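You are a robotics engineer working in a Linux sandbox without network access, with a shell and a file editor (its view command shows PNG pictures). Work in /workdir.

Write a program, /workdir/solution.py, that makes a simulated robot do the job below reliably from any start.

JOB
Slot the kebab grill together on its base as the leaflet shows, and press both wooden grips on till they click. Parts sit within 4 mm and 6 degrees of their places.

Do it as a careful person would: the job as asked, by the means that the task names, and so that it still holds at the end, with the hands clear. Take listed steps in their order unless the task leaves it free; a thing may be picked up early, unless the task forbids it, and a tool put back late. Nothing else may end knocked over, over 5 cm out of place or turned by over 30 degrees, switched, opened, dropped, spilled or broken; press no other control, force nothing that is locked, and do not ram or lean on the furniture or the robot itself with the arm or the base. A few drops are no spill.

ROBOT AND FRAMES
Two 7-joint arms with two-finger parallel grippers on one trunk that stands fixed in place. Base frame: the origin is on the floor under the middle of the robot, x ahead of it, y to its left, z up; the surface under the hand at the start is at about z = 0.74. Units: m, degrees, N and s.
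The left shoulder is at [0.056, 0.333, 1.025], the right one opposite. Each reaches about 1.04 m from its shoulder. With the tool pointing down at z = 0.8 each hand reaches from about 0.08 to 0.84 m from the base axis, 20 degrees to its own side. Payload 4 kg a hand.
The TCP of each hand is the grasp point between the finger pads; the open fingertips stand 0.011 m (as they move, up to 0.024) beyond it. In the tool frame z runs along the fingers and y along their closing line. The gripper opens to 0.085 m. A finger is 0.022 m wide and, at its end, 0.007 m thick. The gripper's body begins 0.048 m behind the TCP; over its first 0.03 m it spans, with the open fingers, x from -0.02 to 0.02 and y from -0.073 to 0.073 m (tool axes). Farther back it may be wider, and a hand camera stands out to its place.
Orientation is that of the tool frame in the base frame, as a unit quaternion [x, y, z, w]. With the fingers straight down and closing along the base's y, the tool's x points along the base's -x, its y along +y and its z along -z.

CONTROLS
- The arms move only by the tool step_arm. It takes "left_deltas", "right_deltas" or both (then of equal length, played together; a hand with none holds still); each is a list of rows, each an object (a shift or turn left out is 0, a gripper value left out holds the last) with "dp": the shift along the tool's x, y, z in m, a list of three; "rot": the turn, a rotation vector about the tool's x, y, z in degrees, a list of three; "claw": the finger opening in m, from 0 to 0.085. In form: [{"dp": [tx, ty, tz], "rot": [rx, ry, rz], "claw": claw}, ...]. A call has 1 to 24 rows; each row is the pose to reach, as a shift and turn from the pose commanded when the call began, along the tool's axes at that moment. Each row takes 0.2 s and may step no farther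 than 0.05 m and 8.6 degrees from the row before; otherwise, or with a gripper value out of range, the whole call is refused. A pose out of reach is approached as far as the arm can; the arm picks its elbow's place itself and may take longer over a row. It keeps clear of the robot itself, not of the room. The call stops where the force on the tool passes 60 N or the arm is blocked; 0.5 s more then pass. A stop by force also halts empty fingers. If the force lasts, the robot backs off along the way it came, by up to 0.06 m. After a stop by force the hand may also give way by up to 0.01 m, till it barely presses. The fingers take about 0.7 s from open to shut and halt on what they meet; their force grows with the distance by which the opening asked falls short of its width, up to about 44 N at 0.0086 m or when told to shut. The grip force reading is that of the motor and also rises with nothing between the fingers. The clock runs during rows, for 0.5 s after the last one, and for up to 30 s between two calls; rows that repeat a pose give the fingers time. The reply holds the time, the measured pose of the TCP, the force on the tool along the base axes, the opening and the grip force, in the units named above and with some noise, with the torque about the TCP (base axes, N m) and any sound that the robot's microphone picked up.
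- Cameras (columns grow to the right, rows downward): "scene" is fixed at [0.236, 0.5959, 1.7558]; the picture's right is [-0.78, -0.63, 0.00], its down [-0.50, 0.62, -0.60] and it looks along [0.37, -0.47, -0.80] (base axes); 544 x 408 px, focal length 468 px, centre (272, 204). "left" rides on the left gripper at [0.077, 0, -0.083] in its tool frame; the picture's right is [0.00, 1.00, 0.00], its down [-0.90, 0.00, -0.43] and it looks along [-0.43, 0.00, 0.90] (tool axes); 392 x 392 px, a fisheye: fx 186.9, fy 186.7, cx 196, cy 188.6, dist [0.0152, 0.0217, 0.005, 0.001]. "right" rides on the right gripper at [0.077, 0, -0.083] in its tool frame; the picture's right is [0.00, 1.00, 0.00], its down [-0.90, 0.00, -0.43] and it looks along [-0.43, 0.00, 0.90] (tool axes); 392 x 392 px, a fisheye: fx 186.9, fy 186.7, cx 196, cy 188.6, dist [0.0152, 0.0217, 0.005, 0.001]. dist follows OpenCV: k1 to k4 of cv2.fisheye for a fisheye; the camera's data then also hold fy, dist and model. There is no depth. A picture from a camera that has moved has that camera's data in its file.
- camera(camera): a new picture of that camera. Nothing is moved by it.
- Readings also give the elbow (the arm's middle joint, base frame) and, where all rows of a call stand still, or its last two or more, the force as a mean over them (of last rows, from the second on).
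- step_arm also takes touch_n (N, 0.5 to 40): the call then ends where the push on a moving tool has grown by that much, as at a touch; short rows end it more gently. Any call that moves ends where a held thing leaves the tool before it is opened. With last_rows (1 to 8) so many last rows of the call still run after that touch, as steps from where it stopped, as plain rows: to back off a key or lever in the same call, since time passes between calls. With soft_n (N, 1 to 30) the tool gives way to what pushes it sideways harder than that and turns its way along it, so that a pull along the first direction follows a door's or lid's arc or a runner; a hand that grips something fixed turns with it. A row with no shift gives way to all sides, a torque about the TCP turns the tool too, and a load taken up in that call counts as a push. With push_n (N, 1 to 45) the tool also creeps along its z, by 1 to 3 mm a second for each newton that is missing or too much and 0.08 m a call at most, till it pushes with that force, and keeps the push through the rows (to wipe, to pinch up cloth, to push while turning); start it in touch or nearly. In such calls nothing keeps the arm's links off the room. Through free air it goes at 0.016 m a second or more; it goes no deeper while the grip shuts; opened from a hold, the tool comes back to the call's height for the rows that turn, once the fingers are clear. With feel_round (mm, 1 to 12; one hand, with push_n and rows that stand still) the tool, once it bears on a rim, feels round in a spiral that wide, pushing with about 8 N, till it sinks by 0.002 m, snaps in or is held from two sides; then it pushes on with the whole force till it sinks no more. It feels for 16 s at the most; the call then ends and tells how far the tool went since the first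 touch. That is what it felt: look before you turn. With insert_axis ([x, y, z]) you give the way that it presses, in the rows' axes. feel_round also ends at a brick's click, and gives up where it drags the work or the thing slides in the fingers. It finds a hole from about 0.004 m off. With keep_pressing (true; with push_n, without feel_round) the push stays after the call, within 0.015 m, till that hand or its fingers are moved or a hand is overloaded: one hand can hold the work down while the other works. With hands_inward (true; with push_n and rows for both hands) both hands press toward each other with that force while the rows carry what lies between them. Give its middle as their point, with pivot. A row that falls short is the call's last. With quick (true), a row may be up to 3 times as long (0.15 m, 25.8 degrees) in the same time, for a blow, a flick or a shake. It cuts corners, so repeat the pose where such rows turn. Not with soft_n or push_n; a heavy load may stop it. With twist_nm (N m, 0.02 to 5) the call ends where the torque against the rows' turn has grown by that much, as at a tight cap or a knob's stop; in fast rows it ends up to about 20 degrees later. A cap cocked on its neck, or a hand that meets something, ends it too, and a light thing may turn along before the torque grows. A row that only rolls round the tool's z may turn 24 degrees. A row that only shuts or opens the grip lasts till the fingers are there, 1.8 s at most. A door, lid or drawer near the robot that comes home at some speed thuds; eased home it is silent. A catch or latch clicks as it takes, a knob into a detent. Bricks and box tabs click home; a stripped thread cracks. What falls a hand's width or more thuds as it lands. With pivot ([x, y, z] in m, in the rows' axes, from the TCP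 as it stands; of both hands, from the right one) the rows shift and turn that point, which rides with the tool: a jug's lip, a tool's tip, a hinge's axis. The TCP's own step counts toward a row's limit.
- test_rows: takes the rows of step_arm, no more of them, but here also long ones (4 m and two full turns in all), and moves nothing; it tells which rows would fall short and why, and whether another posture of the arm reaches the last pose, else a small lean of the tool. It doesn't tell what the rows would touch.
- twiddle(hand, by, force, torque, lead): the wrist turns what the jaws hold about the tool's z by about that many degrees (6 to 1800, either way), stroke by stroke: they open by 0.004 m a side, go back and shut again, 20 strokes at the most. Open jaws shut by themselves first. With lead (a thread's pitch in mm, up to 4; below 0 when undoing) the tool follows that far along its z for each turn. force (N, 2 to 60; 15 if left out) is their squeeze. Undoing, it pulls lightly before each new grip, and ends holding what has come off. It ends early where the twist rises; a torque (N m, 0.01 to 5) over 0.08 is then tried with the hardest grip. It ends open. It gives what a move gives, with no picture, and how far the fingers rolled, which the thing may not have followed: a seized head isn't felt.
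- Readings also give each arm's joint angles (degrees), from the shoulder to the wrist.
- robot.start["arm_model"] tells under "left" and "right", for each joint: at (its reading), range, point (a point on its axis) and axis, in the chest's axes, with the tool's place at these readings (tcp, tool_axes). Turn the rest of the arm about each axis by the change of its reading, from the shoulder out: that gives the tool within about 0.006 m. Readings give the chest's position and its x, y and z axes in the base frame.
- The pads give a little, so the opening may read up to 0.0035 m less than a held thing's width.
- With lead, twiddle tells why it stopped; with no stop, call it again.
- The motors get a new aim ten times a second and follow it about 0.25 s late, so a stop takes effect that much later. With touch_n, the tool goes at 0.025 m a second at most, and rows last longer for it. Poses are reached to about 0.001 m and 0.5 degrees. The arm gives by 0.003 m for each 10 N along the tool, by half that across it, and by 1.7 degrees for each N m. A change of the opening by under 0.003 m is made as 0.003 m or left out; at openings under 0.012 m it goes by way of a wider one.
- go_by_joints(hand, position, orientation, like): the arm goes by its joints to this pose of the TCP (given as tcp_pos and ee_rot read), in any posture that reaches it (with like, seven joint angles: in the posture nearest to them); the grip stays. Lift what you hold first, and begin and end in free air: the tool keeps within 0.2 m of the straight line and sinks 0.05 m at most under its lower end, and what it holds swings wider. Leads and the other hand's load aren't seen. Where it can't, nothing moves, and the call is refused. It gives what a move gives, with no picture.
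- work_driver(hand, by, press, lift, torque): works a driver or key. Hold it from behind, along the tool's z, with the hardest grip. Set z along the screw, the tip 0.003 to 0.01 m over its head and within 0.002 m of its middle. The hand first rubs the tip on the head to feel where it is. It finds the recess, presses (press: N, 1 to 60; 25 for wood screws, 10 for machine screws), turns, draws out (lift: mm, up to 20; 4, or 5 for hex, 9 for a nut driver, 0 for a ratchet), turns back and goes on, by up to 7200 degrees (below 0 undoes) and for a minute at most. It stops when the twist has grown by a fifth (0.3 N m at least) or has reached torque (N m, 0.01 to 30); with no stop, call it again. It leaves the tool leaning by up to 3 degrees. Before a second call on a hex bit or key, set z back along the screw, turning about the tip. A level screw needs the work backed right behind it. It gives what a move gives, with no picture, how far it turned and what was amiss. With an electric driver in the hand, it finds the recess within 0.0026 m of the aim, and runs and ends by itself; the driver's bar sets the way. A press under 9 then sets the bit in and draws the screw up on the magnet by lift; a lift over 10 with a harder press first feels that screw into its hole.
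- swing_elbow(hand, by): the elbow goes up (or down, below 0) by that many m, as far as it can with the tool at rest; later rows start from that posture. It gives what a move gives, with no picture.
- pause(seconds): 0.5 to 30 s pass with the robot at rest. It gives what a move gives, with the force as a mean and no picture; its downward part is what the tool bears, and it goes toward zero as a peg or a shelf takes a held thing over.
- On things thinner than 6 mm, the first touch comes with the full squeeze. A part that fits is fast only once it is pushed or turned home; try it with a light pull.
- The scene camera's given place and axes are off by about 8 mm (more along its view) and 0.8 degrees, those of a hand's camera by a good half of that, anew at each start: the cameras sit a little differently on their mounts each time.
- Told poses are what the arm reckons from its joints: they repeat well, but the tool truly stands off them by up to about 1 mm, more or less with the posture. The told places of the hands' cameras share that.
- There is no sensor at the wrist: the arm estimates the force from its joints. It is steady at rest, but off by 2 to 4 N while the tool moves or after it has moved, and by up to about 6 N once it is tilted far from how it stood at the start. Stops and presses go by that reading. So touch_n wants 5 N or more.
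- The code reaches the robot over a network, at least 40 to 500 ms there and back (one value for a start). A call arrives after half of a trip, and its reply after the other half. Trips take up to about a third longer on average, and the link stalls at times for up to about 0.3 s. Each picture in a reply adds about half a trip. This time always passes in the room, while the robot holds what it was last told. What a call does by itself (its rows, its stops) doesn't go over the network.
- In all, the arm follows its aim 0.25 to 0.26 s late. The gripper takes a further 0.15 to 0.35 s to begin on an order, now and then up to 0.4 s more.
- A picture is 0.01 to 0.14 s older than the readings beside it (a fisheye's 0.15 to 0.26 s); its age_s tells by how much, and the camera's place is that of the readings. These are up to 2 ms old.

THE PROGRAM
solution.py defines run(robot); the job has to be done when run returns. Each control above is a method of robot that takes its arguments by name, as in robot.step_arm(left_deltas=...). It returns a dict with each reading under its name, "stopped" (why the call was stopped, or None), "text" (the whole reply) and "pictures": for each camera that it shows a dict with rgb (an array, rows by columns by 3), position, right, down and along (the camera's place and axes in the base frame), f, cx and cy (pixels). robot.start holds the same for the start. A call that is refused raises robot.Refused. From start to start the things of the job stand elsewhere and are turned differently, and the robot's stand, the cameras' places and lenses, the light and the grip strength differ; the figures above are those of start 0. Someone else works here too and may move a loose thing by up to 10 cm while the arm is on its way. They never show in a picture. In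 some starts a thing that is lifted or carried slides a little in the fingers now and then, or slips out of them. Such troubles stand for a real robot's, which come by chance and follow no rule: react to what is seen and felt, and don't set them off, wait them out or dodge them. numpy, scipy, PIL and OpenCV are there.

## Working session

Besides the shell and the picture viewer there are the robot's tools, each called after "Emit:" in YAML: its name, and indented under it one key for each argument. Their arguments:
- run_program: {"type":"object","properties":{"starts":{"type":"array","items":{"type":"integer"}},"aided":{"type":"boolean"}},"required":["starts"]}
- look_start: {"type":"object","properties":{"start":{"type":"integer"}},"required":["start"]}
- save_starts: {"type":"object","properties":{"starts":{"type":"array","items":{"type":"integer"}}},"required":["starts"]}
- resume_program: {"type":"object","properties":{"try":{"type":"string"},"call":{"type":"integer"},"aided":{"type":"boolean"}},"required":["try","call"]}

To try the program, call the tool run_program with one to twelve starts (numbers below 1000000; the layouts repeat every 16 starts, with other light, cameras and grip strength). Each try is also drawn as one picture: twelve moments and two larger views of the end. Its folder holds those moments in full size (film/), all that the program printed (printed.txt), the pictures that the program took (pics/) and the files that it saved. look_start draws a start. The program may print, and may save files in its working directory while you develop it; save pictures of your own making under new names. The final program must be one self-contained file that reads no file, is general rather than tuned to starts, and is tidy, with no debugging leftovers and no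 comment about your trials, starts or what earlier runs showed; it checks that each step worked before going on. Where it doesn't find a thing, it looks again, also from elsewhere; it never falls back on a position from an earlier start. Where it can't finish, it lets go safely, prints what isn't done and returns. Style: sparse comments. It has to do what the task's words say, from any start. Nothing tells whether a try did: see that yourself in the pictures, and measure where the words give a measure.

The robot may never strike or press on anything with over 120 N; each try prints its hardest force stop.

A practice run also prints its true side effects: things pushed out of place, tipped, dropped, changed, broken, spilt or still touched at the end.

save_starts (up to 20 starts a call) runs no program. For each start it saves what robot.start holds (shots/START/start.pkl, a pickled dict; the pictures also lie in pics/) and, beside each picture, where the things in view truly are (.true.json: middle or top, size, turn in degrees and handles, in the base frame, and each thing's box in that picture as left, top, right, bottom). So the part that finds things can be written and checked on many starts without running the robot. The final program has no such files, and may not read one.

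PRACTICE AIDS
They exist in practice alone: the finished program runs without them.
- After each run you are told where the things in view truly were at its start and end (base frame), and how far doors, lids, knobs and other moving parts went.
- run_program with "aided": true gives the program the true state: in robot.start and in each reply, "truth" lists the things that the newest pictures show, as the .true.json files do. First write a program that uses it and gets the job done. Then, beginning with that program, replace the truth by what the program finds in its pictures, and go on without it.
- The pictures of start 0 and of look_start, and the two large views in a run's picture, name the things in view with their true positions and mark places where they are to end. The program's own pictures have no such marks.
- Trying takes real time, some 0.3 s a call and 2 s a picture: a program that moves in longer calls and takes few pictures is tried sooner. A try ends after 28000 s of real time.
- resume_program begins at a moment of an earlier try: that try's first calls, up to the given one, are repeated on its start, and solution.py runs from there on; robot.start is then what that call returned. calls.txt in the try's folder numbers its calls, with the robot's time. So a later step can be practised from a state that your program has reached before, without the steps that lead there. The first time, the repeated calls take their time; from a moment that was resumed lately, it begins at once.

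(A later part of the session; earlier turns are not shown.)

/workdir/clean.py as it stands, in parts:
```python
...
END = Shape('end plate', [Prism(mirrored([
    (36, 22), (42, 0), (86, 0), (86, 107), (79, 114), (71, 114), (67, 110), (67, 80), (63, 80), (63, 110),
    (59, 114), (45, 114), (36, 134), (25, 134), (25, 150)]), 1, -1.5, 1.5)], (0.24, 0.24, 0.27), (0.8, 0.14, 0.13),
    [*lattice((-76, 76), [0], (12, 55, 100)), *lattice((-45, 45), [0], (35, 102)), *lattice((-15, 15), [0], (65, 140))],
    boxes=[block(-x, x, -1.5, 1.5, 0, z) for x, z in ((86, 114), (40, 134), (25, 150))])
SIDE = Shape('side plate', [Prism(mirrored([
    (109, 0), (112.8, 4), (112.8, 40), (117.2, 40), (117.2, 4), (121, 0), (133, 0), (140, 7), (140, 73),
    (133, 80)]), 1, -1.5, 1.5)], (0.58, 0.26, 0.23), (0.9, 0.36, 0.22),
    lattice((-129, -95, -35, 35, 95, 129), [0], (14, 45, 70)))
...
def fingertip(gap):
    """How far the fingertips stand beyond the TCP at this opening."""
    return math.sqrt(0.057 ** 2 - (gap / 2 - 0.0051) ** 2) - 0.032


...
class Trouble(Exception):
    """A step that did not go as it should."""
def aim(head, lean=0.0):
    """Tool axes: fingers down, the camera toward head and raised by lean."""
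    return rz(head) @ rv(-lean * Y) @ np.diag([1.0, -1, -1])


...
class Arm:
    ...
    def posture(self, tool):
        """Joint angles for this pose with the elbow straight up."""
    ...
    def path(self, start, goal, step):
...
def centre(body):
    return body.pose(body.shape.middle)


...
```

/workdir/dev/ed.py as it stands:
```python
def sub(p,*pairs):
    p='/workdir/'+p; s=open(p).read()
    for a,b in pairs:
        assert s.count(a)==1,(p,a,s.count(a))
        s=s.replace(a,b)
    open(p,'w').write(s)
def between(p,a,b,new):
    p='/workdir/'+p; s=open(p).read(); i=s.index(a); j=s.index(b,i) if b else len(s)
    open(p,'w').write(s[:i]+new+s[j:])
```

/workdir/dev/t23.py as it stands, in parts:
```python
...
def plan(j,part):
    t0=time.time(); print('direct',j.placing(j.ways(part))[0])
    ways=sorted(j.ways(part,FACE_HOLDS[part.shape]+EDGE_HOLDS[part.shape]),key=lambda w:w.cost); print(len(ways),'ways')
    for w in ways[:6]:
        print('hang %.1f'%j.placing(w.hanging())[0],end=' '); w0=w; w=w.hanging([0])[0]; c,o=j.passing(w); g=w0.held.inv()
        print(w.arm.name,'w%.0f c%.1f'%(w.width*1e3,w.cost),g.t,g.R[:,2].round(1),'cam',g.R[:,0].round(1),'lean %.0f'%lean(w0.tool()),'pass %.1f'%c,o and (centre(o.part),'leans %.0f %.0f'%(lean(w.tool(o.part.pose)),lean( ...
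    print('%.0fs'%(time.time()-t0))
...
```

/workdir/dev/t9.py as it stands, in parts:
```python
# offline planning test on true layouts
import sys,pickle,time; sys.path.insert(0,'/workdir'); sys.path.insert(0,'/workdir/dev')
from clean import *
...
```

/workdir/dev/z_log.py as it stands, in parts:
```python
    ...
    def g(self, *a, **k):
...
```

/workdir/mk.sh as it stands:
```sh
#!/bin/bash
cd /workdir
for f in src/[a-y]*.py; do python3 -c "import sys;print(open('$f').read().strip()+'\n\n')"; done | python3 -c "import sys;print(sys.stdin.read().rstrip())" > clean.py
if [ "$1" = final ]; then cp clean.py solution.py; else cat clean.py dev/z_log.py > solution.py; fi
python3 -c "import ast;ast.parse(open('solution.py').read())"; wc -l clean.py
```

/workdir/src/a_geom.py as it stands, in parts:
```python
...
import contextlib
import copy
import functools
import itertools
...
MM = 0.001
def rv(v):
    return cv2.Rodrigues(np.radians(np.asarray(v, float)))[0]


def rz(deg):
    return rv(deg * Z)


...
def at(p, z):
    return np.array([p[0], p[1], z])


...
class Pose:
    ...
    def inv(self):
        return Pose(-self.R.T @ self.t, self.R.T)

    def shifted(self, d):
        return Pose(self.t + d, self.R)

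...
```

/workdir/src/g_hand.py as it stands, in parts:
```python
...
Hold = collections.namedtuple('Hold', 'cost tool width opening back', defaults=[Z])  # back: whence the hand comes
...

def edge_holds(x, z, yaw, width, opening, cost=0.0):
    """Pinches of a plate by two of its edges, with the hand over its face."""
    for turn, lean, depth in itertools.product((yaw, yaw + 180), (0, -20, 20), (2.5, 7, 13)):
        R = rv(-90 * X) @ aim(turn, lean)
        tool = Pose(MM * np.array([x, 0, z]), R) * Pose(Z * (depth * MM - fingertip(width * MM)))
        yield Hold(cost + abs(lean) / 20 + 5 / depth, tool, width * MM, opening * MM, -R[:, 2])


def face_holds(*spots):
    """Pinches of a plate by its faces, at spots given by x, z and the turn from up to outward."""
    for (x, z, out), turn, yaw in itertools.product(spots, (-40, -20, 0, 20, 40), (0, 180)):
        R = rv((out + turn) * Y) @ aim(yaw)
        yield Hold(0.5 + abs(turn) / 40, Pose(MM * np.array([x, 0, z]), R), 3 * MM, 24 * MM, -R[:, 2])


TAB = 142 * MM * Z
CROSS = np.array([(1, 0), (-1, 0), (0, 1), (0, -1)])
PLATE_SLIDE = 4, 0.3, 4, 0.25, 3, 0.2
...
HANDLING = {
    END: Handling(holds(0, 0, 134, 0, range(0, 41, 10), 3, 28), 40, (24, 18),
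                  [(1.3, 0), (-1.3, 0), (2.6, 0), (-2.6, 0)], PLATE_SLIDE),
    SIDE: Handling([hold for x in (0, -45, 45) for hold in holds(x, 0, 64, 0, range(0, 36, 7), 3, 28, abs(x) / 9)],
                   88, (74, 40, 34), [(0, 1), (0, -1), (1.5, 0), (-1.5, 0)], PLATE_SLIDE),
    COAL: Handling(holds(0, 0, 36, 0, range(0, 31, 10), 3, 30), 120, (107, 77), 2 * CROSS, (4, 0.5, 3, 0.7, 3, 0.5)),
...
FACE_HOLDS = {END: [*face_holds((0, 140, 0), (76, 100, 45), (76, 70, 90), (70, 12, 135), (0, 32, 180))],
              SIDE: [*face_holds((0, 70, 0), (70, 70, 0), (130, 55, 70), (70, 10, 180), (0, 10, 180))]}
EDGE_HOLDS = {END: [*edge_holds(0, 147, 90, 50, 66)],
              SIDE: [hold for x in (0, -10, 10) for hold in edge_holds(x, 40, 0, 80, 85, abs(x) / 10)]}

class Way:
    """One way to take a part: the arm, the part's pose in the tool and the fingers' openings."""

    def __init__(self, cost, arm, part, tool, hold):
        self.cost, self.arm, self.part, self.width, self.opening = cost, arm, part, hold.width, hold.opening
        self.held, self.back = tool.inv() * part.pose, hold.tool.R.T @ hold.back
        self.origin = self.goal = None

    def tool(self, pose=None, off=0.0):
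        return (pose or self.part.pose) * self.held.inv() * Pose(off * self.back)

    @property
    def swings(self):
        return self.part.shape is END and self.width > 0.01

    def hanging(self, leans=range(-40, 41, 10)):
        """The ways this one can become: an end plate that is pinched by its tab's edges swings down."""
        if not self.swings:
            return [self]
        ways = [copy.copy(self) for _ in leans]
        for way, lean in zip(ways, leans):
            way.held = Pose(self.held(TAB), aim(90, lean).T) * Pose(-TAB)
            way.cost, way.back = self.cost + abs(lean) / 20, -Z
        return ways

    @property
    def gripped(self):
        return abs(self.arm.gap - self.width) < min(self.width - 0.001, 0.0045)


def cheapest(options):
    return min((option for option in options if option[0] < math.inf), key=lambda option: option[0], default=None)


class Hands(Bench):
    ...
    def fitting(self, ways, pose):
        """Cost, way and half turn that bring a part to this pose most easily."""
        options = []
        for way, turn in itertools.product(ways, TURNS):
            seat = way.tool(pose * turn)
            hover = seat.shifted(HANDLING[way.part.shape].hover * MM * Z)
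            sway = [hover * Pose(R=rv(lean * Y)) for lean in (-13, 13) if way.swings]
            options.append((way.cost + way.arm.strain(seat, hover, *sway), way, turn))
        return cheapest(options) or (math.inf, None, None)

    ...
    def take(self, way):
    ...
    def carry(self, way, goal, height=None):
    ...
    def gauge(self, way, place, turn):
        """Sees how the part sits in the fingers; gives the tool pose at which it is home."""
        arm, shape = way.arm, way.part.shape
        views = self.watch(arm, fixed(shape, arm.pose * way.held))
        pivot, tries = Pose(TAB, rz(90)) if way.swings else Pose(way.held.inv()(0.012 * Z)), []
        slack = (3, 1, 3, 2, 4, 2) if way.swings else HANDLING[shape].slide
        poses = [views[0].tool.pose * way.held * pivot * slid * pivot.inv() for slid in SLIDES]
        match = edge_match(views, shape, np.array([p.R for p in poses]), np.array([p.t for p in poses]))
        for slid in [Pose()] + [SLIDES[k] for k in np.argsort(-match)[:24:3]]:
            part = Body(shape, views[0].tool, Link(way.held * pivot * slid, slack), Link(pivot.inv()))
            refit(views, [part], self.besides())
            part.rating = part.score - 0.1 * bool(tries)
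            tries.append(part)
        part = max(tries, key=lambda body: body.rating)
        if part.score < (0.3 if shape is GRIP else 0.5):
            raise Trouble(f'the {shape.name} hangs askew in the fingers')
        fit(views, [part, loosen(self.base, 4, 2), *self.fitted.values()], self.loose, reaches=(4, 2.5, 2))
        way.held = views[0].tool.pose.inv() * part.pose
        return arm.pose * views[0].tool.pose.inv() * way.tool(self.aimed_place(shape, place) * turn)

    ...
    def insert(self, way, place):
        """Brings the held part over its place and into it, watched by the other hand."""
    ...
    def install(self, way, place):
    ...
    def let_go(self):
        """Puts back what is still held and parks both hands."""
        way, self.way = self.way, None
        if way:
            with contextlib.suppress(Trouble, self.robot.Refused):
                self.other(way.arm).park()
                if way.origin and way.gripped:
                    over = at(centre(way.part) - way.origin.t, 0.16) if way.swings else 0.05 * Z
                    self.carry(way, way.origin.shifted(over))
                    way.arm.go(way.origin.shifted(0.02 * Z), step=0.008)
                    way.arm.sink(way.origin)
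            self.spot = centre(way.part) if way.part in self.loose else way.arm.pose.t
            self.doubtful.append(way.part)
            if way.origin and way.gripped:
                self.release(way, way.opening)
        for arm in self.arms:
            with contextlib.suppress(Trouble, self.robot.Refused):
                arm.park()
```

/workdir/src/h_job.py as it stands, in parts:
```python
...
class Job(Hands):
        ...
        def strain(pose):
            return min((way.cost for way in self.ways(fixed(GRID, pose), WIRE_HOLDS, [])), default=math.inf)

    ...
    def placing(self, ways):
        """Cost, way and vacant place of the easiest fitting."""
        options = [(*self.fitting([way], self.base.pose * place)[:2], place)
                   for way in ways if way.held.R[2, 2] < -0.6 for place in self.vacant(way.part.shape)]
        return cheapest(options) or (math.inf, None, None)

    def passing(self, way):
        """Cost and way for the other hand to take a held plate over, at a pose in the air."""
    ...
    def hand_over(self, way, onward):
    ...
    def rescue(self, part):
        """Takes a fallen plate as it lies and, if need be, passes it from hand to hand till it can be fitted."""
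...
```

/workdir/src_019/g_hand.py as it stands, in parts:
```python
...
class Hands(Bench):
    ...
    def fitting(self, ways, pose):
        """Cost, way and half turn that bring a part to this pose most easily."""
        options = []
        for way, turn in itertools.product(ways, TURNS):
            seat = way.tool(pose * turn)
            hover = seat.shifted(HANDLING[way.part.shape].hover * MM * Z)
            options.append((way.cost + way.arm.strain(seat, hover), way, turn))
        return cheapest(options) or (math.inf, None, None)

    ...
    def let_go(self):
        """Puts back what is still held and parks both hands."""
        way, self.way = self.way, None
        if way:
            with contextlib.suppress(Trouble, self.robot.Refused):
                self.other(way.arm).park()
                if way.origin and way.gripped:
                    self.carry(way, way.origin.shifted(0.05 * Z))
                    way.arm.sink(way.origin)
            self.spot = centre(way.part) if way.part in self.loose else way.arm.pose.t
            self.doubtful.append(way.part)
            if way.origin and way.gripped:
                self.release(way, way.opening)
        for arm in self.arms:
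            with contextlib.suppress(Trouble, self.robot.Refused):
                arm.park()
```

```bash
cd /workdir && cat src/h_job.py
```

```text
# The job

RIM_HOLDS = [hold for spot in [(x, y, 42, 0) for x in range(-80, 81, 20) for y in (-88.4, 88.4)]
             + [(x, y, 42, 90) for x in (-148.5, 148.5) for y in (-20, 0, 20)]
             for hold in holds(*spot, (0, 15, 30, 45), 3, 24)]
HANDLE_HOLDS = [hold for x in (-76.6, 76.6) for hold in holds(x, 0, 40, 90, (0, 15, 30, 45), 13, 35)]
ROLL_HOLDS = holds(0, 0, 0, 90, [-25], 76, 85)
TOPPLE_HOLDS = holds(7, 0, 55, 0, [-25], 24, 46) + holds(0, 7, 55, 90, [-25], 24, 46)
PASSES = lattice((0.48, 0.58), (-0.1, 0.05, 0.2), range(0, 360, 30), (0, -25, 25, -50, 50), (0, -45, 45, -90, 90))


def grip_holds(grip):
    """All holds that serve to move a grip about, also where it lies close to something."""
    if on_end(grip):
        return holds(0, 0, 68, 0, range(0, 46, 15), 24, 42) + holds(0, 0, 68, 90, range(0, 46, 15), 24, 42)
    width = 26 if 45 < grip.pose.tilt < 135 else 22
    return (holds(0, 0, 27, 0, range(0, 51, 10), width, 46) + holds(0, 0, 0, 90, range(-30, 46, 15), 76, 85, 3)
            + [hold for x in (-24, 24) for hold in holds(x, 0, 27, 0, range(-45, 46, 15), width, 40, 3)])


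class Job(Hands):
    def spots(self, grip, obstacles):
        """Free poses for a grip on the table as it is rolled now: roomy, near and well away from the edge first."""
        found = []
        for point in lattice(np.arange(0.3, 0.72, 0.025), np.arange(-0.5, 0.35, 0.025)):
            depth = cv2.pointPolygonTest(self.ground, tuple(point), True)
            clear = room(at(point, TABLE + 0.02)[None], obstacles)
            if depth > 0.02 and clear > 0.03:
                found.append((0.3 * norm(point - centre(grip)[:2]) - 3 * min(clear, 0.12) - min(depth, 0.12), *point))
        for (_, x, y), yaw in itertools.product(sorted(found), range(0, 360, 30)):
            pose = flat(x, y, TABLE, yaw) * footing(grip).inv() * grip.pose
            if room(pose(GRIP.hull), obstacles) > 0.018:
                yield fixed(GRIP, pose)

    def setting(self, grip, wanted, obstacles):
        """A way to move a grip to a spot that is as wanted, else to one that both arms reach."""
        def shared(spot):
            return len({way.arm for way in self.ways(spot, grip_holds(spot)[:6], obstacles) if way.cost < 1.5}) == 2

        ways = sorted(self.ways(grip, grip_holds(grip)), key=lambda way: way.cost)[:6]
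        for test in (wanted, shared) if ways else ():
            for spot in self.spots(grip, obstacles):
                able = [way for way in ways if way.arm.strain(way.tool(spot.pose)) < 1.5]
                for way in able if able and test(spot) else ():
                    if hand_room(way.tool(spot.pose), way.opening, self.besides(grip)) > 0.008:
                        way.goal = spot.pose
                        return way
        return None

    def rolling(self, grip, obstacles, limit=2.0):
        """A way to give a grip a quarter turn toward upright."""
        options = []
        for way in () if grip.tumbled else self.ways(grip, TOPPLE_HOLDS if on_end(grip) else ROLL_HOLDS, obstacles):
            forward = rz(way.tool().yaw) @ X
            R = rv(90 * np.cross(forward, Z)) @ grip.pose.R
            way.goal = Pose(at(centre(grip) - R @ GRIP.middle, TABLE - (GRIP.rim @ R[2]).min()), R)
            tools = way.tool(), way.tool(way.goal), way.tool(way.goal).shifted(0.04 * Z)
            cost = way.arm.strain(*tools)
            if (forward @ grip.pose.R[:, 2] > -0.5 and cost < limit
                    and min(hand_room(tool, way.opening, obstacles) for tool in tools) > 0.03):
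                options.append((cost + way.cost, way))
        return options and cheapest(options)[1]

    def headroom(self, way, goal):
        """The lowest height at which hand and grip pass everything on their way."""
        arm, obstacles = way.arm, self.besides(way.part)
        for height in np.arange(max(arm.pose.t[2], goal.t[2]) + 0.03, CLEAR + 0.05, 0.015):
            tools = map(arm.eased, arm.path(raised(arm.pose, height), raised(goal, height), 0.02))
            if all(min(hand_room(tool, way.width, obstacles), room((tool * way.held)(GRIP.hull), obstacles)) > 0.018
                   for tool in tools):
                return height
        return None

    def relay(self, way):
        """Puts a grip down again at the way's goal."""
        if self.take(way):
            arm, goal = way.arm, way.tool(way.goal)
            self.carry(way, goal.shifted(0.02 * Z), self.headroom(way, goal))
            arm.sink(goal)
            self.release(way, way.opening)
            self.loose.append(fixed(GRIP, way.goal))
            arm.go(arm.pose.shifted(0.04 * Z), step=0.02)

    def advance_grip(self):
        """Fits a grip that stands upright in reach, or else brings one a step nearer to that."""
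        def fitting(grip):
            options = [(*self.fitting(self.ways(grip, obstacles=obstacles), self.base.pose * place), place)
                       for place in self.vacant(GRIP)]
            return cheapest(option for option in options if option[0] < 7)

        for grip in sorted(self.lying(GRIP)[::-1], key=lambda grip: grip.pose.tilt > 45):
            obstacles = self.besides(grip)
            if grip.pose.tilt > 45:
                way = self.rolling(grip, obstacles) or self.setting(
                    grip, lambda spot: self.rolling(spot, obstacles, 0.8), obstacles)
            elif option := fitting(grip):
                return self.take(option[1]) and self.install(option[1], option[3])
            else:
                way = self.setting(grip, fitting, obstacles)
            if way:
                return self.relay(way)
        raise Trouble('no grip is in reach')

    def worst_strain(self, base, ways):
        """The strain of the hardest step that is left, were the base at this pose."""
        worst = 0.0
        for shape, parts in ways.items():
            table = [[self.fitting(part, base * place)[0] for place in self.vacant(shape)] for part in parts]
            worst = max(worst, min(max((row[k] for k, row in enumerate(rows)), default=0)
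                                   for rows in itertools.permutations(table)))
            if worst == math.inf:
                break
        return worst

    def nearer(self, part, strain, obstacles):
        """If the strain is too much where a part lies, the nearest free pose at which it is not."""
        options = [(strain(part.pose) - 0.7, None)]
        for d in sorted(lattice(np.arange(-0.2, 0.021, 0.01), np.arange(-0.1, 0.101, 0.01), [0]), key=norm):
            if options[-1][0] < 2.2 + 10 * norm(d):
                break
            goal = part.pose.shifted(d)
            if norm(d) > 0.015 and room(goal(part.shape.hull), obstacles) > 0.012:
                options.append((strain(goal) + 10 * norm(d), goal))
        return (cheapest(options) or [None, None])[1]

    def base_goal(self):
        ways = {shape: [list(self.ways(part, obstacles=[])) for part in self.lying(shape)] for shape in (END, SIDE, COAL)}
        for shape, choice in (GRID, WIRE_HOLDS), (GRIP, HANDLING[GRIP].holds):
            anywhere = [Way(hold.cost, self.arms[1], fixed(shape, Pose()), hold.tool, hold) for hold in choice]
            ways[shape] = [anywhere] * len(PLACES[shape])
        for part in itertools.chain(*ways.values()):
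            least = min((way.cost for way in part), default=0)
            for way in part:
                way.cost = 0.5 * (way.cost - least)
        obstacles = [body for body in self.besides(*self.grill) if body.shape is not GRIP]
        return self.nearer(self.base, lambda pose: self.worst_strain(pose, ways), obstacles)

    def grid_goal(self, grid):
        def strain(pose):
            return min((way.cost for way in self.ways(fixed(GRID, pose), WIRE_HOLDS, [])), default=math.inf)

        return grid.pose.t[2] < TABLE + 0.005 and grid.pose.tilt < 3 and self.nearer(grid, strain, self.besides(grid))

    def drag(self, part, goal, choice):
        """Slides a part over the table, pinching it where the pull passes near its middle."""
        pull = at(goal.t - part.pose.t, 0)
        options = []
        for way in self.ways(part, choice):
            lever = way.tool()(0.012 * Z) - centre(part)
            options.append((way.cost + way.arm.strain(way.tool(goal)) + 60 * abs(np.cross(lever, pull)[2]) / norm(pull)
                            + (lever @ pull < 0), way))
        if not cheapest(options):
            raise Trouble(f'the {part.shape.name} is out of reach')
        way = cheapest(options)[1]
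        if self.take(way):
            way.origin = None
            try:
                way.arm.go(way.arm.pose.shifted(pull), step=0.008)
            finally:
                self.release(way, way.opening)
            part.chain[0].renew(part.pose.shifted(pull))
            way.arm.travel(self.lookout(way))
            self.locate(part, [self.look(way.arm)])

    def make_room(self):
        """One step toward having the base in reach and no grip in its way; true once that is so."""
        goal = self.base_goal()
        swept = [fixed(BASE, Pose(t, self.base.pose.R))
                 for t in np.linspace(self.base.pose.t, (goal or self.base.pose).t, 4)]
        built = [fixed(shape, swept[-1].pose * place) for shape in PLACES for place in PLACES[shape]]

        def clear(grip):
            ways = self.ways(grip, grip_holds(grip), [swept[-1], *built, *self.furniture])
            return room(grip.pose(GRIP.hull), swept) > (0.015 if goal else 0) and any(way.cost < 2.5 for way in ways)

        for grip in self.lying(GRIP):
            way = not clear(grip) and self.setting(grip, clear, swept + built + self.besides(grip))
            if way:
                return self.relay(way)
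        return not goal or self.drag(self.base, goal, RIM_HOLDS)

    def placing(self, ways):
        """Cost, way and vacant place of the easiest fitting."""
        options = [(*self.fitting([way], self.base.pose * place)[:2], place)
                   for way in ways if way.held.R[2, 2] < -0.6 for place in self.vacant(way.part.shape)]
        return cheapest(options) or (math.inf, None, None)

    def passing(self, way):
        """Cost and way for the other hand to take a held plate over, at a pose in the air."""
        shape, taker, takings, options = way.part.shape, self.other(way.arm), [], []
        giver = KDTree(hand(way.held.inv(), way.opening))
        for choice, turn in itertools.product((HANDLING[shape].holds, FACE_HOLDS[shape]), TURNS):
            for hold in choice:
                onward = Way(hold.cost, taker, fixed(shape, Pose()), turn * hold.tool, hold)
                clear = min(giver.query(hand(onward.tool(off=off), hold.opening))[0].min() for off in (0, 0.03, 0.06))
                cost = 15 + hold.cost if choice is FACE_HOLDS[shape] else self.placing([onward])[0]
                if clear > 0.012 and cost < math.inf:
                    takings.append((cost + 100 * max(0.025 - clear, 0), onward))
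        takings = sorted(takings, key=lambda taking: taking[0])[:8]
        for x, y, yaw, tip, spin in PASSES:
            R = rz(yaw) @ rv(tip * X) @ rv(spin * Y)
            pose = Pose([x, y, CLEAR - (shape.rim @ R[2]).min()] - at(R @ shape.middle, 0), R)
            tool = way.tool(pose)
            twist = abs(np.cross(pose(shape.middle) - tool.t, Z) @ tool.R[:, 1])
            strain = way.arm.strain(tool, way.tool(pose, 0.08)) + 40 * twist + (angle(tool.R[:, 2], -Z) / 70) ** 2
            for cost, onward in takings if strain < 6 else ():
                other = onward.tool(pose)
                cost += strain + taker.strain(other, onward.tool(pose, 0.1)) + (angle(other.R[:, 2], -Z) / 70) ** 2
                if cost < math.inf:
                    clear = norm(way.arm.outline(tool)[3:, None] - taker.outline(other)[3:], axis=2).min()
                    crossed = max(0, 0.1 + way.arm.side * (tool.R[1, 2] - other.R[1, 2]))
                    options.append((cost + 5 * crossed if clear > 0.135 else math.inf, onward, pose))
        cost, onward, pose = cheapest(options) or (math.inf, None, None)
        if onward:
            onward.part = Body(shape, Link(pose), tumbled=True)
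        return cost, onward

    def hand_over(self, way, onward):
        giver, taker, part = way.arm, onward.arm, onward.part
        self.carry(way, way.tool(part.pose))
        taker.travel(onward.tool(off=0.1), onward.opening)
        views = [self.look(taker), self.look(giver)]
        if self.track(part, views) < 0.5:
            raise Trouble(f'the {part.shape.name} hangs askew in the fingers')
        taker.go(onward.tool(off=0.06), onward.tool(), step=0.008)
        taker.claw(0.0)
        if not onward.gripped:
            taker.claw(onward.opening)
            taker.go(onward.tool(off=0.1), step=0.008)
            raise Trouble(f'the {part.shape.name} could not be handed over')
        self.release(way, way.opening)
        self.way = onward
        giver.go(giver.pose * Pose(0.1 * way.back), step=0.01)

    def rescue(self, part):
        """Takes a fallen plate as it lies and, if need be, passes it from hand to hand till it can be fitted."""
        ways = sorted(self.ways(part, FACE_HOLDS[part.shape] + EDGE_HOLDS[part.shape]), key=lambda way: way.cost)
        options = []
        for way in ways[:6]:
            cost = self.placing(way.hanging())[0]
            options.append((cost if cost < 12 else way.cost + 6 + self.passing(way.hanging([0])[0])[0], way))
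        if not cheapest(options):
            raise Trouble(f'the {part.shape.name} lies where it cannot be taken')
        way = cheapest(options)[1]
        if not self.take(way):
            return None
        if way.swings:
            self.loose.remove(part)
            way.arm.go(Pose(way.arm.pose.t + 0.16 * Z, aim(swing_and_twist(way.arm.pose.R)[1])), step=0.008)
        for _ in range(3):
            cost, fitter, place = self.placing(way.hanging())
            if cost < 12:
                self.way = fitter
                return self.install(fitter, place)
            self.way = giving = way.hanging([0])[0]
            way = self.passing(giving)[1]
            if not way:
                break
            self.hand_over(giving, way)
        raise Trouble(f'the {part.shape.name} cannot be brought into a fitting hold')

    def step(self):
        """Does the next thing that the leaflet calls for, or what has to come before it."""
        if self.unclicked:
            return self.click(self.unclicked[0])
        shape = next(shape for shape in PLACES if self.vacant(shape))
        if not self.lying(shape):
            raise Trouble(f'the {shape.name} is not to be seen')
        if not self.fitted and not self.make_room():
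            return None
        if shape is GRIP:
            return self.advance_grip()
        if shape is GRID and (goal := self.grid_goal(*self.lying(GRID))):
            return self.drag(*self.lying(GRID), goal, HANDLE_HOLDS)
        for part in self.lying(shape):
            if part.tumbled and shape in FACE_HOLDS and self.placing(self.ways(part))[0] > 8:
                return self.rescue(part)
        table = {(part, place): self.fitting(self.ways(part), self.base.pose * place)
                 for part in self.lying(shape) for place in self.vacant(shape)}
        options = [(cost - 9 * part.tumbled + sum(min(table[key][0], 20) for key in table if not {part, place} & {*key}),
                    way, place) for (part, place), (cost, way, _) in table.items()]
        if not cheapest(options):
            raise Trouble(f'the {shape.name} is out of reach')
        _, way, place = cheapest(options)
        return self.take(way) and self.install(way, place)

    def undone(self):
        return ([f'{shape.name} not fitted' for shape in PLACES for _ in self.vacant(shape)]
                + ['wooden grip not clicked home'] * len(self.unclicked))

    def work(self, attempt, setbacks):
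        views = self.tour(attempt)
        if self.ground is None:
            self.survey(views)
        else:
            self.review(views, around(self.spot, 0.09 + 0.05 * setbacks) if self.spot is not None else AREA)
        idle = 0
        while left := self.undone():
            self.step()
            idle = idle + 1 if self.undone() == left else 0
            if idle > 12:
                raise Trouble('the work makes no headway')


def run(robot):
    job, setbacks = Job(robot), 0
    for attempt in itertools.count():
        left = job.undone()
        try:
            job.work(attempt, setbacks)
        except (Trouble, robot.Refused) as trouble:
            print(f'Setback: {trouble}')
        finally:
            job.let_go()
        setbacks = setbacks + 1 if job.undone() == left else 1
        if not job.undone() or setbacks > 5:
            break
    print('Not done: ' + ', '.join(job.undone()) if job.undone() else 'The grill is put together.')
```

```bash
cd /workdir && cat dev/z_log.py dev/res.py dev/drop.py dev/t23.py dev/ed.py; ls runs | tail -30
```

```text
# ---- development logging ----
import pickle as _pk, traceback as _tb, time as _time
np.set_printoptions(suppress=True, linewidth=220, precision=4)
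_S = {'shots': [], 'log': open('log.txt', 'w'), 'job': None, 'truth': [], 'depth': 0, 'events': []}
_NAMES = {'grill base': BASE, 'grill end plate': END, 'grill side plate': SIDE, 'charcoal plate': COAL, 'wire grid': GRID, 'wooden grip': GRIP}
def _now(): return _S['job'].arms[0].readings['time'] if _S['job'] else 0
def L(*a):
    print('%6.1f' % _now(), ' ' * _S['depth'], *a, file=_S['log'], flush=True)
def _err(body):
    T = [t for t in _S['truth'] if _NAMES.get(t['name']) is body.shape]
    if not T: return ''
    t = min(T, key=lambda t: norm(centre(body) - t['centre']))
    return 'err %s t%.0f/%.0f' % (((centre(body) - t['centre']) * 1000).round(1), t['tilt'], body.pose.tilt)
def _show(x):
    if isinstance(x, Body): return '%s%s y%.0f' % (x.shape.name[:4], centre(x).round(3), x.pose.yaw)
    if isinstance(x, Way): return '%s %s lean%.0f c%.1f' % (x.arm.name, _show(x.part) + ' w%.0f ' % (x.width * 1000) + _show(x.goal), angle(x.tool().R[:, 2], -Z), x.cost)
    if isinstance(x, Pose): return 'P%s y%.0f' % (x.t.round(3), x.yaw)
    if isinstance(x, (bool, np.bool_)): return str(x)
    if isinstance(x, float): return '%.2f' % x
    return ''
def _wrap(cls, name, after=None, quiet=False):
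    if not hasattr(cls, name): return
    f = getattr(cls, name)
    def g(self, *a, **k):
        if not quiet: L('>' + name, *[_show(x) for x in a])
        _S['depth'] += 1; t0 = _time.process_time()
        try: r = f(self, *a, **k)
        except Trouble as e:
            L('TROUBLE in', name, e); raise
        finally: _S['depth'] -= 1
        if after: after(self, r, *a)
        elif r is not None: L('<' + name, _show(r), 'cpu %.0f' % (_time.process_time() - t0))
        return r
    setattr(cls, name, g)
_call = Arm.call
def _logged_call(self, control, **k):
    try: return _call(self, control, **k)
    finally:
        extra = [l for l in self.readings['text'].split('\n') if l and not l.startswith(('time', 'left', 'right', 'chest'))]
        if extra: L('  *', self.name, self.pose.t, 'F', self.read('ft_force'), 'gap', self.gap, [e[:160] for e in extra], self.read('joint angles').round())
Arm.call = _logged_call
_follow = Arm.follow
def _logged_follow(self, poses, *a, **k):
    p0 = self.pose; r = _follow(self, poses, *a, **k)
    if not r and 'touch_n' not in k: L('  * SHORT', self.name, 'from', p0.t, 'to', poses[-1].t, poses[-1].R[:, 2].round(2), 'at', self.pose.t, self.pose.R[:, 2].round(2), 'off %.1f' % norm(rotvec(self.pose.R.T @ poses[-1].R)), len(poses), self.read('joint angles').round(), self.posture(poses[-1]).round())
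    return r
Arm.follow = _logged_follow
def _look(self, arm):
    rep = self.robot.camera(camera=arm.name); d = dict(rep['pictures'][arm.name])
    d.update(cam=arm.name, truth=rep.get('truth'), tag='%.0f' % _now(), mount=(arm.mount.pose.t, arm.mount.pose.R),
             state={k: v for k, v in arm.readings.items() if k not in ('arm_model', 'pictures', 'text', 'truth')},
             bodies=[(b.shape.name, b.pose.t, b.pose.R) for b in self.besides()])
    if _S['shots'] and _S['shots'][-1]['tag'] == d['tag']: _S['truth'] = _S['truth'] + (d['truth'] or [])
    else: _S['truth'] = d['truth'] or []
    _S['shots'].append(d)
    v = View(d, arm.mount, [(a.pose, a.gap) for a in (arm, self.other(arm))]); v.n = len(_S['shots']) - 1
    return v
Bench.look = _look
_fit = fit
def fit(views, bodies, *a, **k):
    _fit(views, bodies, *a, **k); _S['last'] = bodies
    for v in views:
        _S['shots'][v.n]['fit'] = ((v.pose.t, v.pose.R), [(b.shape.name, b.pose.t, b.pose.R) for b in bodies])
def _scores(bs): return ' '.join('%s %.2f/%d' % (b.shape.name[:4], b.score, b.seen) for b in bs)
def _after_gauge(self, seat, way, place, turn):
    d = way.arm.pose * way.held; g = seat * way.held; slid = way.first.inv() * way.held if hasattr(way, 'first') else Pose()
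    L('gauge #%d' % (len(_S['shots']) - 2), 'off', ((d.inv() * g).t * 1000).round(1), rotvec(d.R.T @ g.R).round(2), 'slid', (slid.t * 1000).round(1), rotvec(slid.R).round(1), _scores(_S['last']), _err(_S['last'][0]))
def _after_take(self, ok, way):
    if ok: way.first = way.held; L('<take', _show(way), 'gap', way.arm.gap, 'force', way.arm.read('grip_force'), 'span %.3f' % norm(way.arm.stretch(way.arm.pose)), way.arm.read('joint angles').round())
    else: L('<take none', len(self.misses), 'gap', way.arm.gap)
def _after_track(self, r, part, views, *a):
    L('track', [v.n for v in views][:3], _show(part), _scores(_S['last']), _err(part),
      *(['play'] + [(b.chain[1].x * b.chain[1].sigma * [1e3, 1e3, 1e3, 1, 1, 1]).round(1) for b in list(self.fitted.values())[-2:]] if part is self.base else []))
def _after_survey(self, r):
    for b in self.grill + self.loose: L('  ', _show(b), '%.2f' % b.score, _err(b))
_shift = Arm.shift
def _logged_shift(self, d):
    p = self.pose.t; _shift(self, d)
    _S.setdefault('steps', []).append('%.1f:%.1f%s' % ((self.pose.t[2] - 0.74) * 1000, self.push, '' if norm(d[:2]) < 5e-4 else '~'))
Arm.shift = _logged_shift
def _after_steps(self, r, *a):
    L('steps', r, ' '.join(_S.pop('steps', [])), *(['seat %.1f' % ((a[1].t[2] - 0.74) * 1000), 'F', a[0].arm.read('ft_force')] if len(a) > 1 and isinstance(a[1], Pose) else []))
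_wrap(Bench, 'survey', lambda s, r, v: _after_survey(s, r)); _wrap(Bench, 'review', lambda s, r, *a: _after_survey(s, r)); _wrap(Bench, 'track', _after_track, True)
_wrap(Bench, 'find', lambda s, r, sh, *a: s.ground is not None and L('find', sh.name, r and (_show(r), '%.2f' % r.rating, _err(r))), True)
_wrap(Bench, 'find_fallen', lambda s, r, sh, *a: L('fallen', sh.name, r and (_show(r), '%.2f' % r.rating, r.tumbled, _err(r))), True)
_wrap(Hands, 'take', _after_take, True); _wrap(Hands, 'gauge', _after_gauge, True); _wrap(Hands, 'lower', _after_steps, True); _wrap(Hands, 'press', _after_steps, True)
for _n in ('base_goal', 'vantage', 'headroom'): _wrap(Job, _n, None, True)
for _n in 'install click relay drag let_go rescue hand_over'.split(): _wrap(Job, _n)
_work = Job.work
def _logged_work(self, *a):
    try: _work(self, *a)
    except Exception as e:
        L('SETBACK', repr(e), _truth_now(self.robot) if _S['truth'] else ''); raise
Job.work = _logged_work
def _truth_now(robot):
    return [(t['name'][-10:], t['centre'], t['yaw'], t['tilt']) for t in robot.camera(camera='scene').get('truth') or [] if t['name'] in _NAMES]
_rolled = rolled_right
def rolled_right(views, grip, others):
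    b = _rolled(views, grip, others); L('rolled', 'cap', b.pose.R[:, 2].round(2), 'rating %.2f' % b.rating, [(t['yaw'], t['tilt']) for t in _S['truth'] if t['name'] == 'wooden grip' and norm(centre(b) - t['centre']) < .02][:1]); return b
_init = Bench.__init__
def _logged_init(self, robot): _init(self, robot); _S['job'] = self
Bench.__init__ = _logged_init
_tour = Bench.tour
def _logged_tour(self, n):
    r = _tour(self, n); _S['truth'] = [t for d in _S['shots'][-8:] for t in d['truth'] or []]; L('tour', len(_S['shots']) - 8); return r
Bench.tour = _logged_tour
def _verdict(robot):
    T = {}
    for c in ('left', 'right', 'scene'):
        for t in robot.camera(camera=c).get('truth') or []:
            if t['name'] in _NAMES: T[t['name'], tuple(t['centre'])] = t
    base = [t for t in T.values() if t['name'] == 'grill base']
    if not base: return
    B = flat(*base[0]['centre'][:2], TABLE, base[0]['yaw']); out = []; worst = 0
    for t in T.values():
        sh = _NAMES[t['name']]
        if sh is BASE: continue
        e = min((B.inv()(t['centre']) - p(sh.middle) for p in PLACES[sh]), key=norm) * 1000
        worst = max(worst, norm(e)); out.append('%s%s' % (sh.name[:4], e.round().astype(int)) + (' t%d' % t['tilt'] if t['tilt'] > 1 else ''))
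    L('VERDICT', 'OK' if worst < 4 and len(out) == 8 else 'BAD', len(out), 'worst %.1f' % worst, *out)
_run = run
def run(robot):
    try: _run(robot)
    except Exception:
        L(' < '.join(l.strip() for l in _tb.format_exc().splitlines()[::-1] if l.startswith('    ') and '^' not in l and '~' not in l and 'try:' not in l)[:500], _tb.format_exc().splitlines()[-1]); print(_tb.format_exc().splitlines()[-1])
    finally:
        if _S['truth']: _verdict(robot)
        _pk.dump(_S['shots'], open('shots.pkl', 'wb'))
# builds solution.py that restores the job's state from a shot of an earlier run (for resume_program)
import sys,pickle,os,numpy as np
run,k=sys.argv[1],int(sys.argv[2]); stop=sys.argv[3] if len(sys.argv)>3 else 'None'
spot=sys.argv[4]
os.system('cd /workdir && ./mk.sh')
S=pickle.load(open(f'/workdir/runs/{run}/shots.pkl','rb')); st=pickle.load(open('/workdir/shots/0/start.pkl','rb'))
mounts={c:[np.array(x).tolist() for x in [d for d in S if d['cam']==c][-1]['mount']] for c in('left','right')}
lit=lambda B:[(n,t.tolist(),R.tolist()) for n,t,R in B]
model={a:{'point':[np.array(st['arm_model'][a]['point'][0]).tolist()]} for a in('left','right')}
open('/workdir/solution.py','a').write(f'''

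_SH = {{s.name: s for s in (BASE, END, SIDE, COAL, GRID, GRIP, RACK)}}
_init2 = Job.__init__
def _restored(j, robot):
    robot.start.setdefault('arm_model', {model!r})
    _init2(j, robot)
    for a in j.arms: a.mount.renew(Pose(*{mounts!r}[a.name]))
    B = [fixed(_SH[n], Pose(t, R)) for n, t, R in {lit(S[k]['bodies'])!r}]
    j.base = B[0]; j.furniture = [b for b in B if b.shape is RACK]
    for b in B[1:]:
        if b.shape is RACK: continue
        home = [p for p in j.vacant(b.shape) if b.pose.near(j.base.pose * p, 0.006, 6)]
        j.enter(b.shape, home[0]) if home else j.loose.append(b)
    j.ground = cv2.convexHull(np.concatenate([Pose(t, R)(_SH[n].rim) for n, t, R in {lit(S[8]['bodies'])!r}])[:, :2].astype(np.float32))
    j.spot = np.array({spot})
    j.stands = [fixed(_SH[n], Pose(t, R)) for n, t, R in {lit(S[8]['bodies'][1:5])!r}]
Job.__init__ = _restored
_step2 = Job.step
def _limited(j):
    if len(j.fitted) >= {stop}: raise SystemError('enough')
    _step2(j)
Job.step = _limited
''')
# builds a practice solution.py that lets parts fall on purpose: drop.py "{'end plate':1,...}" stop_after_fitted seed
import sys,os
os.system('cd /workdir && ./mk.sh')
open('/workdir/solution.py','a').write(f'''

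_TO_DROP, _STOP, _SEED = {sys.argv[1]}, {sys.argv[2]}, {sys.argv[3]}
_carry = Hands.carry
def _dropping_carry(j, way, goal, height=None):
    shape, arm = way.part.shape, way.arm
    if 'rng' not in _S: _S['rng'] = np.random.default_rng(_SEED + int(np.asarray(j.robot.start['pictures']['scene']['rgb']).sum()))
    rng = _S['rng']
    if way.part in j.loose and not way.part.tumbled and _TO_DROP.get(shape.name, 0) > 0 and (
            height is None and (_TO_DROP[shape.name] >= len(j.vacant(shape)) or rng.random() < 0.5) or height and rng.random() < 0.3):
        _TO_DROP[shape.name] -= 1
        follow = arm.follow
        def cut(poses, *a, **k):
            if len(poses) < 6: return follow(poses, *a, **k)
            del arm.follow
            n = int(rng.uniform(0.35, 0.95) * len(poses)); start = arm.pose
            rows = [{{'dp': d.t.tolist(), 'rot': rotvec(d.R).tolist()}} for d in (start.inv() * p for p in poses[:n])]
            if n > 24: follow(poses[:n - 10]); start = arm.pose; rows = [{{'dp': d.t.tolist(), 'rot': rotvec(d.R).tolist()}} for d in (start.inv() * p for p in poses[n - 10:n])]
            rows[-3 if len(rows) > 2 else 0]['claw'] = min(way.width + 0.015, 0.085)
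            arm.call('step_arm', **{{arm.name + '_deltas': rows}}); arm.call('pause', seconds=1); L('DROP', shape.name, arm.pose.t)
            raise Trouble('dropped on purpose')
        arm.follow = cut
    try: return _carry(j, way, goal, height)
    finally: arm.__dict__.pop('follow', None)
Hands.carry = _dropping_carry
_step2 = Job.step
def _limited(j):
    if len(j.fitted) >= _STOP: L('ENOUGH'); raise SystemError('enough')
    _step2(j)
Job.step = _limited
''')
# offline: state from a shot, search for the fallen part in the tour, plan the rescue
import sys,pickle,time; sys.path.insert(0,'/workdir')
from clean import *
np.set_printoptions(suppress=True,linewidth=200,precision=3)
SH={s.name:s for s in (BASE,END,SIDE,COAL,GRID,GRIP,RACK)}
NAMES={'grill base':BASE,'grill end plate':END,'grill side plate':SIDE,'charcoal plate':COAL,'wire grid':GRID,'wooden grip':GRIP}
class Rb: pass
def restore(run,k):
    S=pickle.load(open(f'/workdir/runs/{run}/shots.pkl','rb'))
    r=Rb(); r.start=pickle.load(open('/workdir/shots/0/start.pkl','rb')); j=Job(r)
    for a in j.arms: a.mount.renew(Pose(*[d for d in S if d['cam']==a.name][-1]['mount']))
    B=[fixed(SH[n],Pose(t,R)) for n,t,R in S[k]['bodies']]
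    j.base=B[0]; j.furniture=[b for b in B if b.shape is RACK]
    for b in B[1:]:
        if b.shape is RACK: continue
        home=[p for p in j.vacant(b.shape) if b.pose.near(j.base.pose*p,0.006,6)]
        if home: j.enter(b.shape,home[0])
        else:
            b.tumbled=min(b.pose.tilt,abs(b.pose.tilt-90) if b.shape is GRIP else 99)>4; j.loose.append(b)
    j.ground=cv2.convexHull(np.concatenate([Pose(t,R)(SH[n].rim) for n,t,R in S[8]['bodies']])[:,:2].astype(np.float32))
    def view(d):
        j.arms[0].readings.update(d['state']); a=j.arms[d['cam']=='right']
        return View(d,a.mount,[(b.pose,b.gap) for b in (a,j.other(a))])
    return j,S,view
def lean(t): return angle(t.R[:,2],-Z)
def plan(j,part):
    t0=time.time(); print('direct',j.placing(j.ways(part))[0])
    ways=sorted(j.ways(part,FACE_HOLDS[part.shape]+EDGE_HOLDS[part.shape]),key=lambda w:w.cost); print(len(ways),'ways')
    for w in ways[:6]:
        print('hang %.1f'%j.placing(w.hanging())[0],end=' '); w0=w; w=w.hanging([0])[0]; c,o=j.passing(w); g=w0.held.inv()
        print(w.arm.name,'w%.0f c%.1f'%(w.width*1e3,w.cost),g.t,g.R[:,2].round(1),'cam',g.R[:,0].round(1),'lean %.0f'%lean(w0.tool()),'pass %.1f'%c,o and (centre(o.part),'leans %.0f %.0f'%(lean(w.tool(o.part.pose)),lean(o.tool())),w.arm.posture(w.tool(o.part.pose)).round(),o.arm.posture(o.tool()).round(),o.held.inv().t))
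    print('%.0fs'%(time.time()-t0))
if __name__=='__main__':
    run,k,shape=sys.argv[1],int(sys.argv[2]),eval(sys.argv[3])
    j,S,view=restore(run,k); V=[view(d) for d in S[k:k+8]]
    j.loose=[b for b in j.loose if not b.tumbled]
    T={tuple(t['centre']):t for d in S[k:k+8] for t in d['truth'] if NAMES.get(t['name']) is shape}
    T=[t for t in T.values() if all(norm(centre(b)-t['centre'])>0.01 for b in j.besides() if b.shape is shape)]; print([(t['centre'],t['tilt']) for t in T])
    t0=time.time(); p=j.find_fallen(shape,V,around(T[0]['centre']+np.array([.04,-.03,0]),0.14)); print(p and (centre(p),p.pose.tilt,p.rating,p.score),'%.0fs'%(time.time()-t0))
    if p and shape in FACE_HOLDS: j.loose.append(p); plan(j,p)
def sub(p,*pairs):
    p='/workdir/'+p; s=open(p).read()
    for a,b in pairs:
        assert s.count(a)==1,(p,a,s.count(a))
        s=s.replace(a,b)
    open(p,'w').write(s)
def between(p,a,b,new):
    p='/workdir/'+p; s=open(p).read(); i=s.index(a); j=s.index(b,i) if b else len(s)
    open(p,'w').write(s[:i]+new+s[j:])
018_start10
018_start16
018_start17
018_start18
018_start19
018_start20
018_start21
018_start22
018_start25
018_start28
018_start29
018_start31
019_start10
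019_start16
019_start17
019_start19
019_start20
019_start21
019_start22
019_start23
019_start24
019_start27
019_start29
019_start30
020_start20
021_start20
022_start20
023_start20
024_start20
025_start20
```

```bash
cd /workdir && cp -r src src_025 && cat > /tmp/e1.py <<'EOF'
import sys; sys.path.insert(0,'/workdir/dev')
from ed import *
between('src/g_hand.py','def edge_holds','def face_holds','''def flat_holds(x, z, depths, width, opening, cost=0.0):
    """Pinches of a plate along its height, with the hand over its face and the fingertips so deep past its middle."""
    for yaw, lean, depth in itertools.product((0, 180), (0, -15, 15, -30, 30), depths):
        R = rv(-90 * X) @ aim(yaw, lean)
        reach = (depth - 11 * abs(R[0, 2]) * (depth < 0)) * MM / -R[1, 2] - fingertip(width * MM)
        tool = Pose(MM * np.array([x, 0, z]), R) * Pose(reach * Z)
        yield Hold(cost + abs(lean) / 10 + (max(depths) - depth) / 5, tool, width * MM, opening * MM, -R[:, 2])


''')
sub('src/g_hand.py',("TAB = 142 * MM * Z\n",""),
("""EDGE_HOLDS = {END: [*edge_holds(0, 147, 90, 50, 66)],
              SIDE: [hold for x in (0, -10, 10) for hold in edge_holds(x, 40, 0, 80, 85, abs(x) / 10)]}""",
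"""FLAT_HOLDS = {END: [hold for x in (-40, 40) for hold in flat_holds(x, 41, [-2], 3, 20)],
              SIDE: [hold for x in (0, -10, 10) for hold in flat_holds(x, 40, (2.5, 7, 13), 80, 85, abs(x) / 10)]}"""),
("""            sway = [hover * Pose(R=rv(lean * Y)) for lean in (-13, 13) if way.swings]
            options.append((way.cost + way.arm.strain(seat, hover, *sway), way, turn))""",
"""            options.append((way.cost + way.arm.strain(seat, hover), way, turn))"""),
("""        pivot, tries = Pose(TAB, rz(90)) if way.swings else Pose(way.held.inv()(0.012 * Z)), []
        slack = (3, 1, 3, 2, 4, 2) if way.swings else HANDLING[shape].slide
""","""        pivot, slack, tries = Pose(way.held.inv()(0.012 * Z)), HANDLING[shape].slide, []
"""),
("""                    over = at(centre(way.part) - way.origin.t, 0.16) if way.swings else 0.05 * Z
                    self.carry(way, way.origin.shifted(over))
""","""                    self.carry(way, way.origin.shifted(0.05 * Z))
"""))
between('src/g_hand.py','    @property\n    def swings','    @property\n    def gripped','')
between('src/h_job.py','    def rescue','    def step','''    def rescue(self, part):
        """Takes a fallen plate as it lies and passes it from hand to hand till it can be fitted."""
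        ways = sorted(self.ways(part, FACE_HOLDS[part.shape] + FLAT_HOLDS[part.shape]), key=lambda way: way.cost)
        option = cheapest((way.cost + self.passing(way)[0], way) for way in ways[:6])
        if not option:
            raise Trouble(f'the {part.shape.name} lies where it cannot be taken')
        way = option[1]
        if not self.take(way):
            return None
        for _ in range(2):
            onward = self.passing(way)[1]
            if not onward:
                break
            self.hand_over(way, onward)
            cost, _, place = self.placing([way := onward])
            if cost < math.inf:
                return self.install(way, place)
        raise Trouble(f'the {part.shape.name} cannot be brought into a fitting hold')

''')
sub('src/a_geom.py',("import copy\n",""))
between('dev/t23.py','def plan','if __name__','''def plan(j,part):
    t0=time.time(); print('direct',j.placing(j.ways(part))[0])
    ways=sorted(j.ways(part,FACE_HOLDS[part.shape]+FLAT_HOLDS[part.shape]),key=lambda w:w.cost); print(len(ways),'ways')
    for w in ways[:6]:
        c,o=j.passing(w); g=w.held.inv()
        print(w.arm.name,'w%.0f c%.1f'%(w.width*1e3,w.cost),g.t,g.R[:,2].round(1),'cam',g.R[:,0].round(1),'lean %.0f'%lean(w.tool()),'pass %.1f'%c,o and (centre(o.part),'leans %.0f %.0f'%(lean(w.tool(o.part.pose)),lean(o.tool())),w.arm.posture(w.tool(o.part.pose)).round(),o.arm.posture(o.tool()).round(),o.held.inv().t))
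    print('%.0fs'%(time.time()-t0))
''')
EOF
python3 /tmp/e1.py && ./mk.sh && export OMP_NUM_THREADS=1 && python3 dev/t23.py 019_start20 18 END; python3 dev/t23.py 019_start10 $(grep -m2 ' tour ' runs/019_start10/log.txt | tail -1 | awk '{print $3}') END
```

```text
1618 clean.py
[([0.686, 0.174, 0.762], 85)]
(array([0.686, 0.175, 0.763]), 84.43552189372109, np.float64(0.8173598553345389), np.float64(0.8173598553345389)) 19s
direct inf
15 ways
left w3 c0.0 [-0.04   0.027  0.041] [-0. -1. -0.] cam [ 1.  0. -0.] lean 11 pass 2.1 (array([ 0.48 , -0.1  ,  1.034]), 'leans 65 35', array([ 15.,  41.,   0.,  80., -61.,  89., -11.]), array([  3.,  27.,   0.,  76., -34.,  88., -23.]), array([-0.004,  0.   ,  0.134]))
left w3 c0.0 [0.04  0.027 0.041] [-0. -1. -0.] cam [ 1.  0. -0.] lean 11 pass 1.7 (array([0.48 , 0.05 , 1.034]), 'leans 65 42', array([ -3.,  33.,   0.,  96., -69.,  77.,  82.]), array([ 52.,   6.,   0., 111.,  31.,  27.,  97.]), array([ 0.002, -0.   ,  0.134]))
left w3 c1.1 [-0.04   0.027  0.041] [-0. -1. -0.] cam [-1. -0. -0.] lean 11 pass 2.2 (array([ 0.48 , -0.1  ,  1.005]), 'leans 90 10', array([ 14.,  53.,   0., 117.,  76., -88.,  80.]), array([ 32.,  17.,   0.,  84.,   6.,  71., -34.]), array([-0.002,  0.   ,  0.134]))
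left w3 c1.2 [0.04  0.027 0.041] [-0. -1. -0.] cam [-1. -0. -0.] lean 11 pass 1.7 (array([0.48 , 0.05 , 1.034]), 'leans 65 42', array([ -3.,  33.,   0.,  96., -69.,  77., -98.]), array([ 52.,   6.,   0., 111.,  31.,  27.,  97.]), array([ 0.002, -0.   ,  0.134]))
left w3 c1.5 [-0.032  0.029  0.041] [-0.3 -1.  -0. ] cam [ 1.  -0.3  0. ] lean 25 pass 2.1 (array([ 0.48 , -0.1  ,  0.999]), 'leans 66 27', array([ 14.,  41.,   0.,  98., -72.,  74.,  40.]), array([ 12.,  11.,   0., 100., -26.,  57.,  -2.]), array([-0.002,  0.   ,  0.134]))
left w3 c1.5 [-0.048  0.029  0.041] [ 0.3 -1.  -0. ] cam [ 1.   0.3 -0. ] lean 8 pass 1.7 (array([0.48 , 0.05 , 1.034]), 'leans 55 42', array([ -1.,  27.,   0.,  95., -51.,  85.,  -2.]), array([ 17.,  38.,   0.,  62., -41.,  91., -35.]), array([-0.002,  0.   ,  0.134]))
10s
[([0.707, 0.235, 0.761], 75)]
(array([0.707, 0.236, 0.762]), 75.1454945981284, np.float64(0.8981288981288982), np.float64(0.8981288981288982)) 19s
direct inf
0 ways
0s
```

```bash
cd /workdir && python3 dev/res.py 019_start20 18 2 "[0.5875,0.1558,1]"
```

```text
1618 clean.py
```

Emit:
resume_program:
  try: "019_start20"
  call: 140
  aided: true

```text
start 20: the program ran to its end; ended at 1384 s after 612 calls; force stops 0; side effects: none; picture: runs/026_start20/film.png
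truly, at the start (base frame, m): grill base middle [0.525, 0.031, 0.758], turned 177.0 degrees; grill end plate middle [0.532, 0.29, 0.827], turned 0.0 degrees; grill end plate middle [0.596, 0.29, 0.827], turned 0.0 degrees; grill side plate middle [0.404, 0.29, 0.792], turned -90.0 degrees; grill side plate middle [0.468, 0.29, 0.792], turned -90.0 degrees; charcoal plate middle [0.438, -0.432, 0.761], turned -87.0 degrees; wire grid middle [0.659, -0.253, 0.759], turned -101.0 degrees; wooden grip middle [0.345, 0.198, 0.751], turned 62.0 degrees; wooden grip middle [0.501, -0.248, 0.751], turned 35.0 degrees
truly, at the end (base frame, m): grill base middle [0.525, 0.031, 0.758], turned 177.0 degrees; grill end plate middle [0.564, -0.079, 0.769], turned 83.0 degrees; grill end plate middle [0.41, 0.037, 0.827], turned 177.0 degrees; grill side plate middle [0.404, 0.29, 0.792], turned -90.0 degrees; grill side plate middle [0.468, 0.29, 0.792], turned -90.0 degrees; charcoal plate middle [0.438, -0.432, 0.761], turned -87.0 degrees; wire grid middle [0.659, -0.253, 0.759], turned -101.0 degrees; wooden grip middle [0.345, 0.198, 0.751], turned 62.0 degrees; wooden grip middle [0.501, -0.248, 0.751], turned 35.0 degrees
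Setback: the part slipped out of the fingers
Setback: the part slipped out of the fingers
Setback: the part slipped out of the fingers
Setback: the end plate is not to be seen
Setback: the end plate is not where it was
Setback: the work makes no headway
Not done: end plate not fitted, side plate not fitted, side plate not fitted, charcoal plate not fitted, wire grid not fitted, wooden grip not fitted, wooden grip not fitted
```

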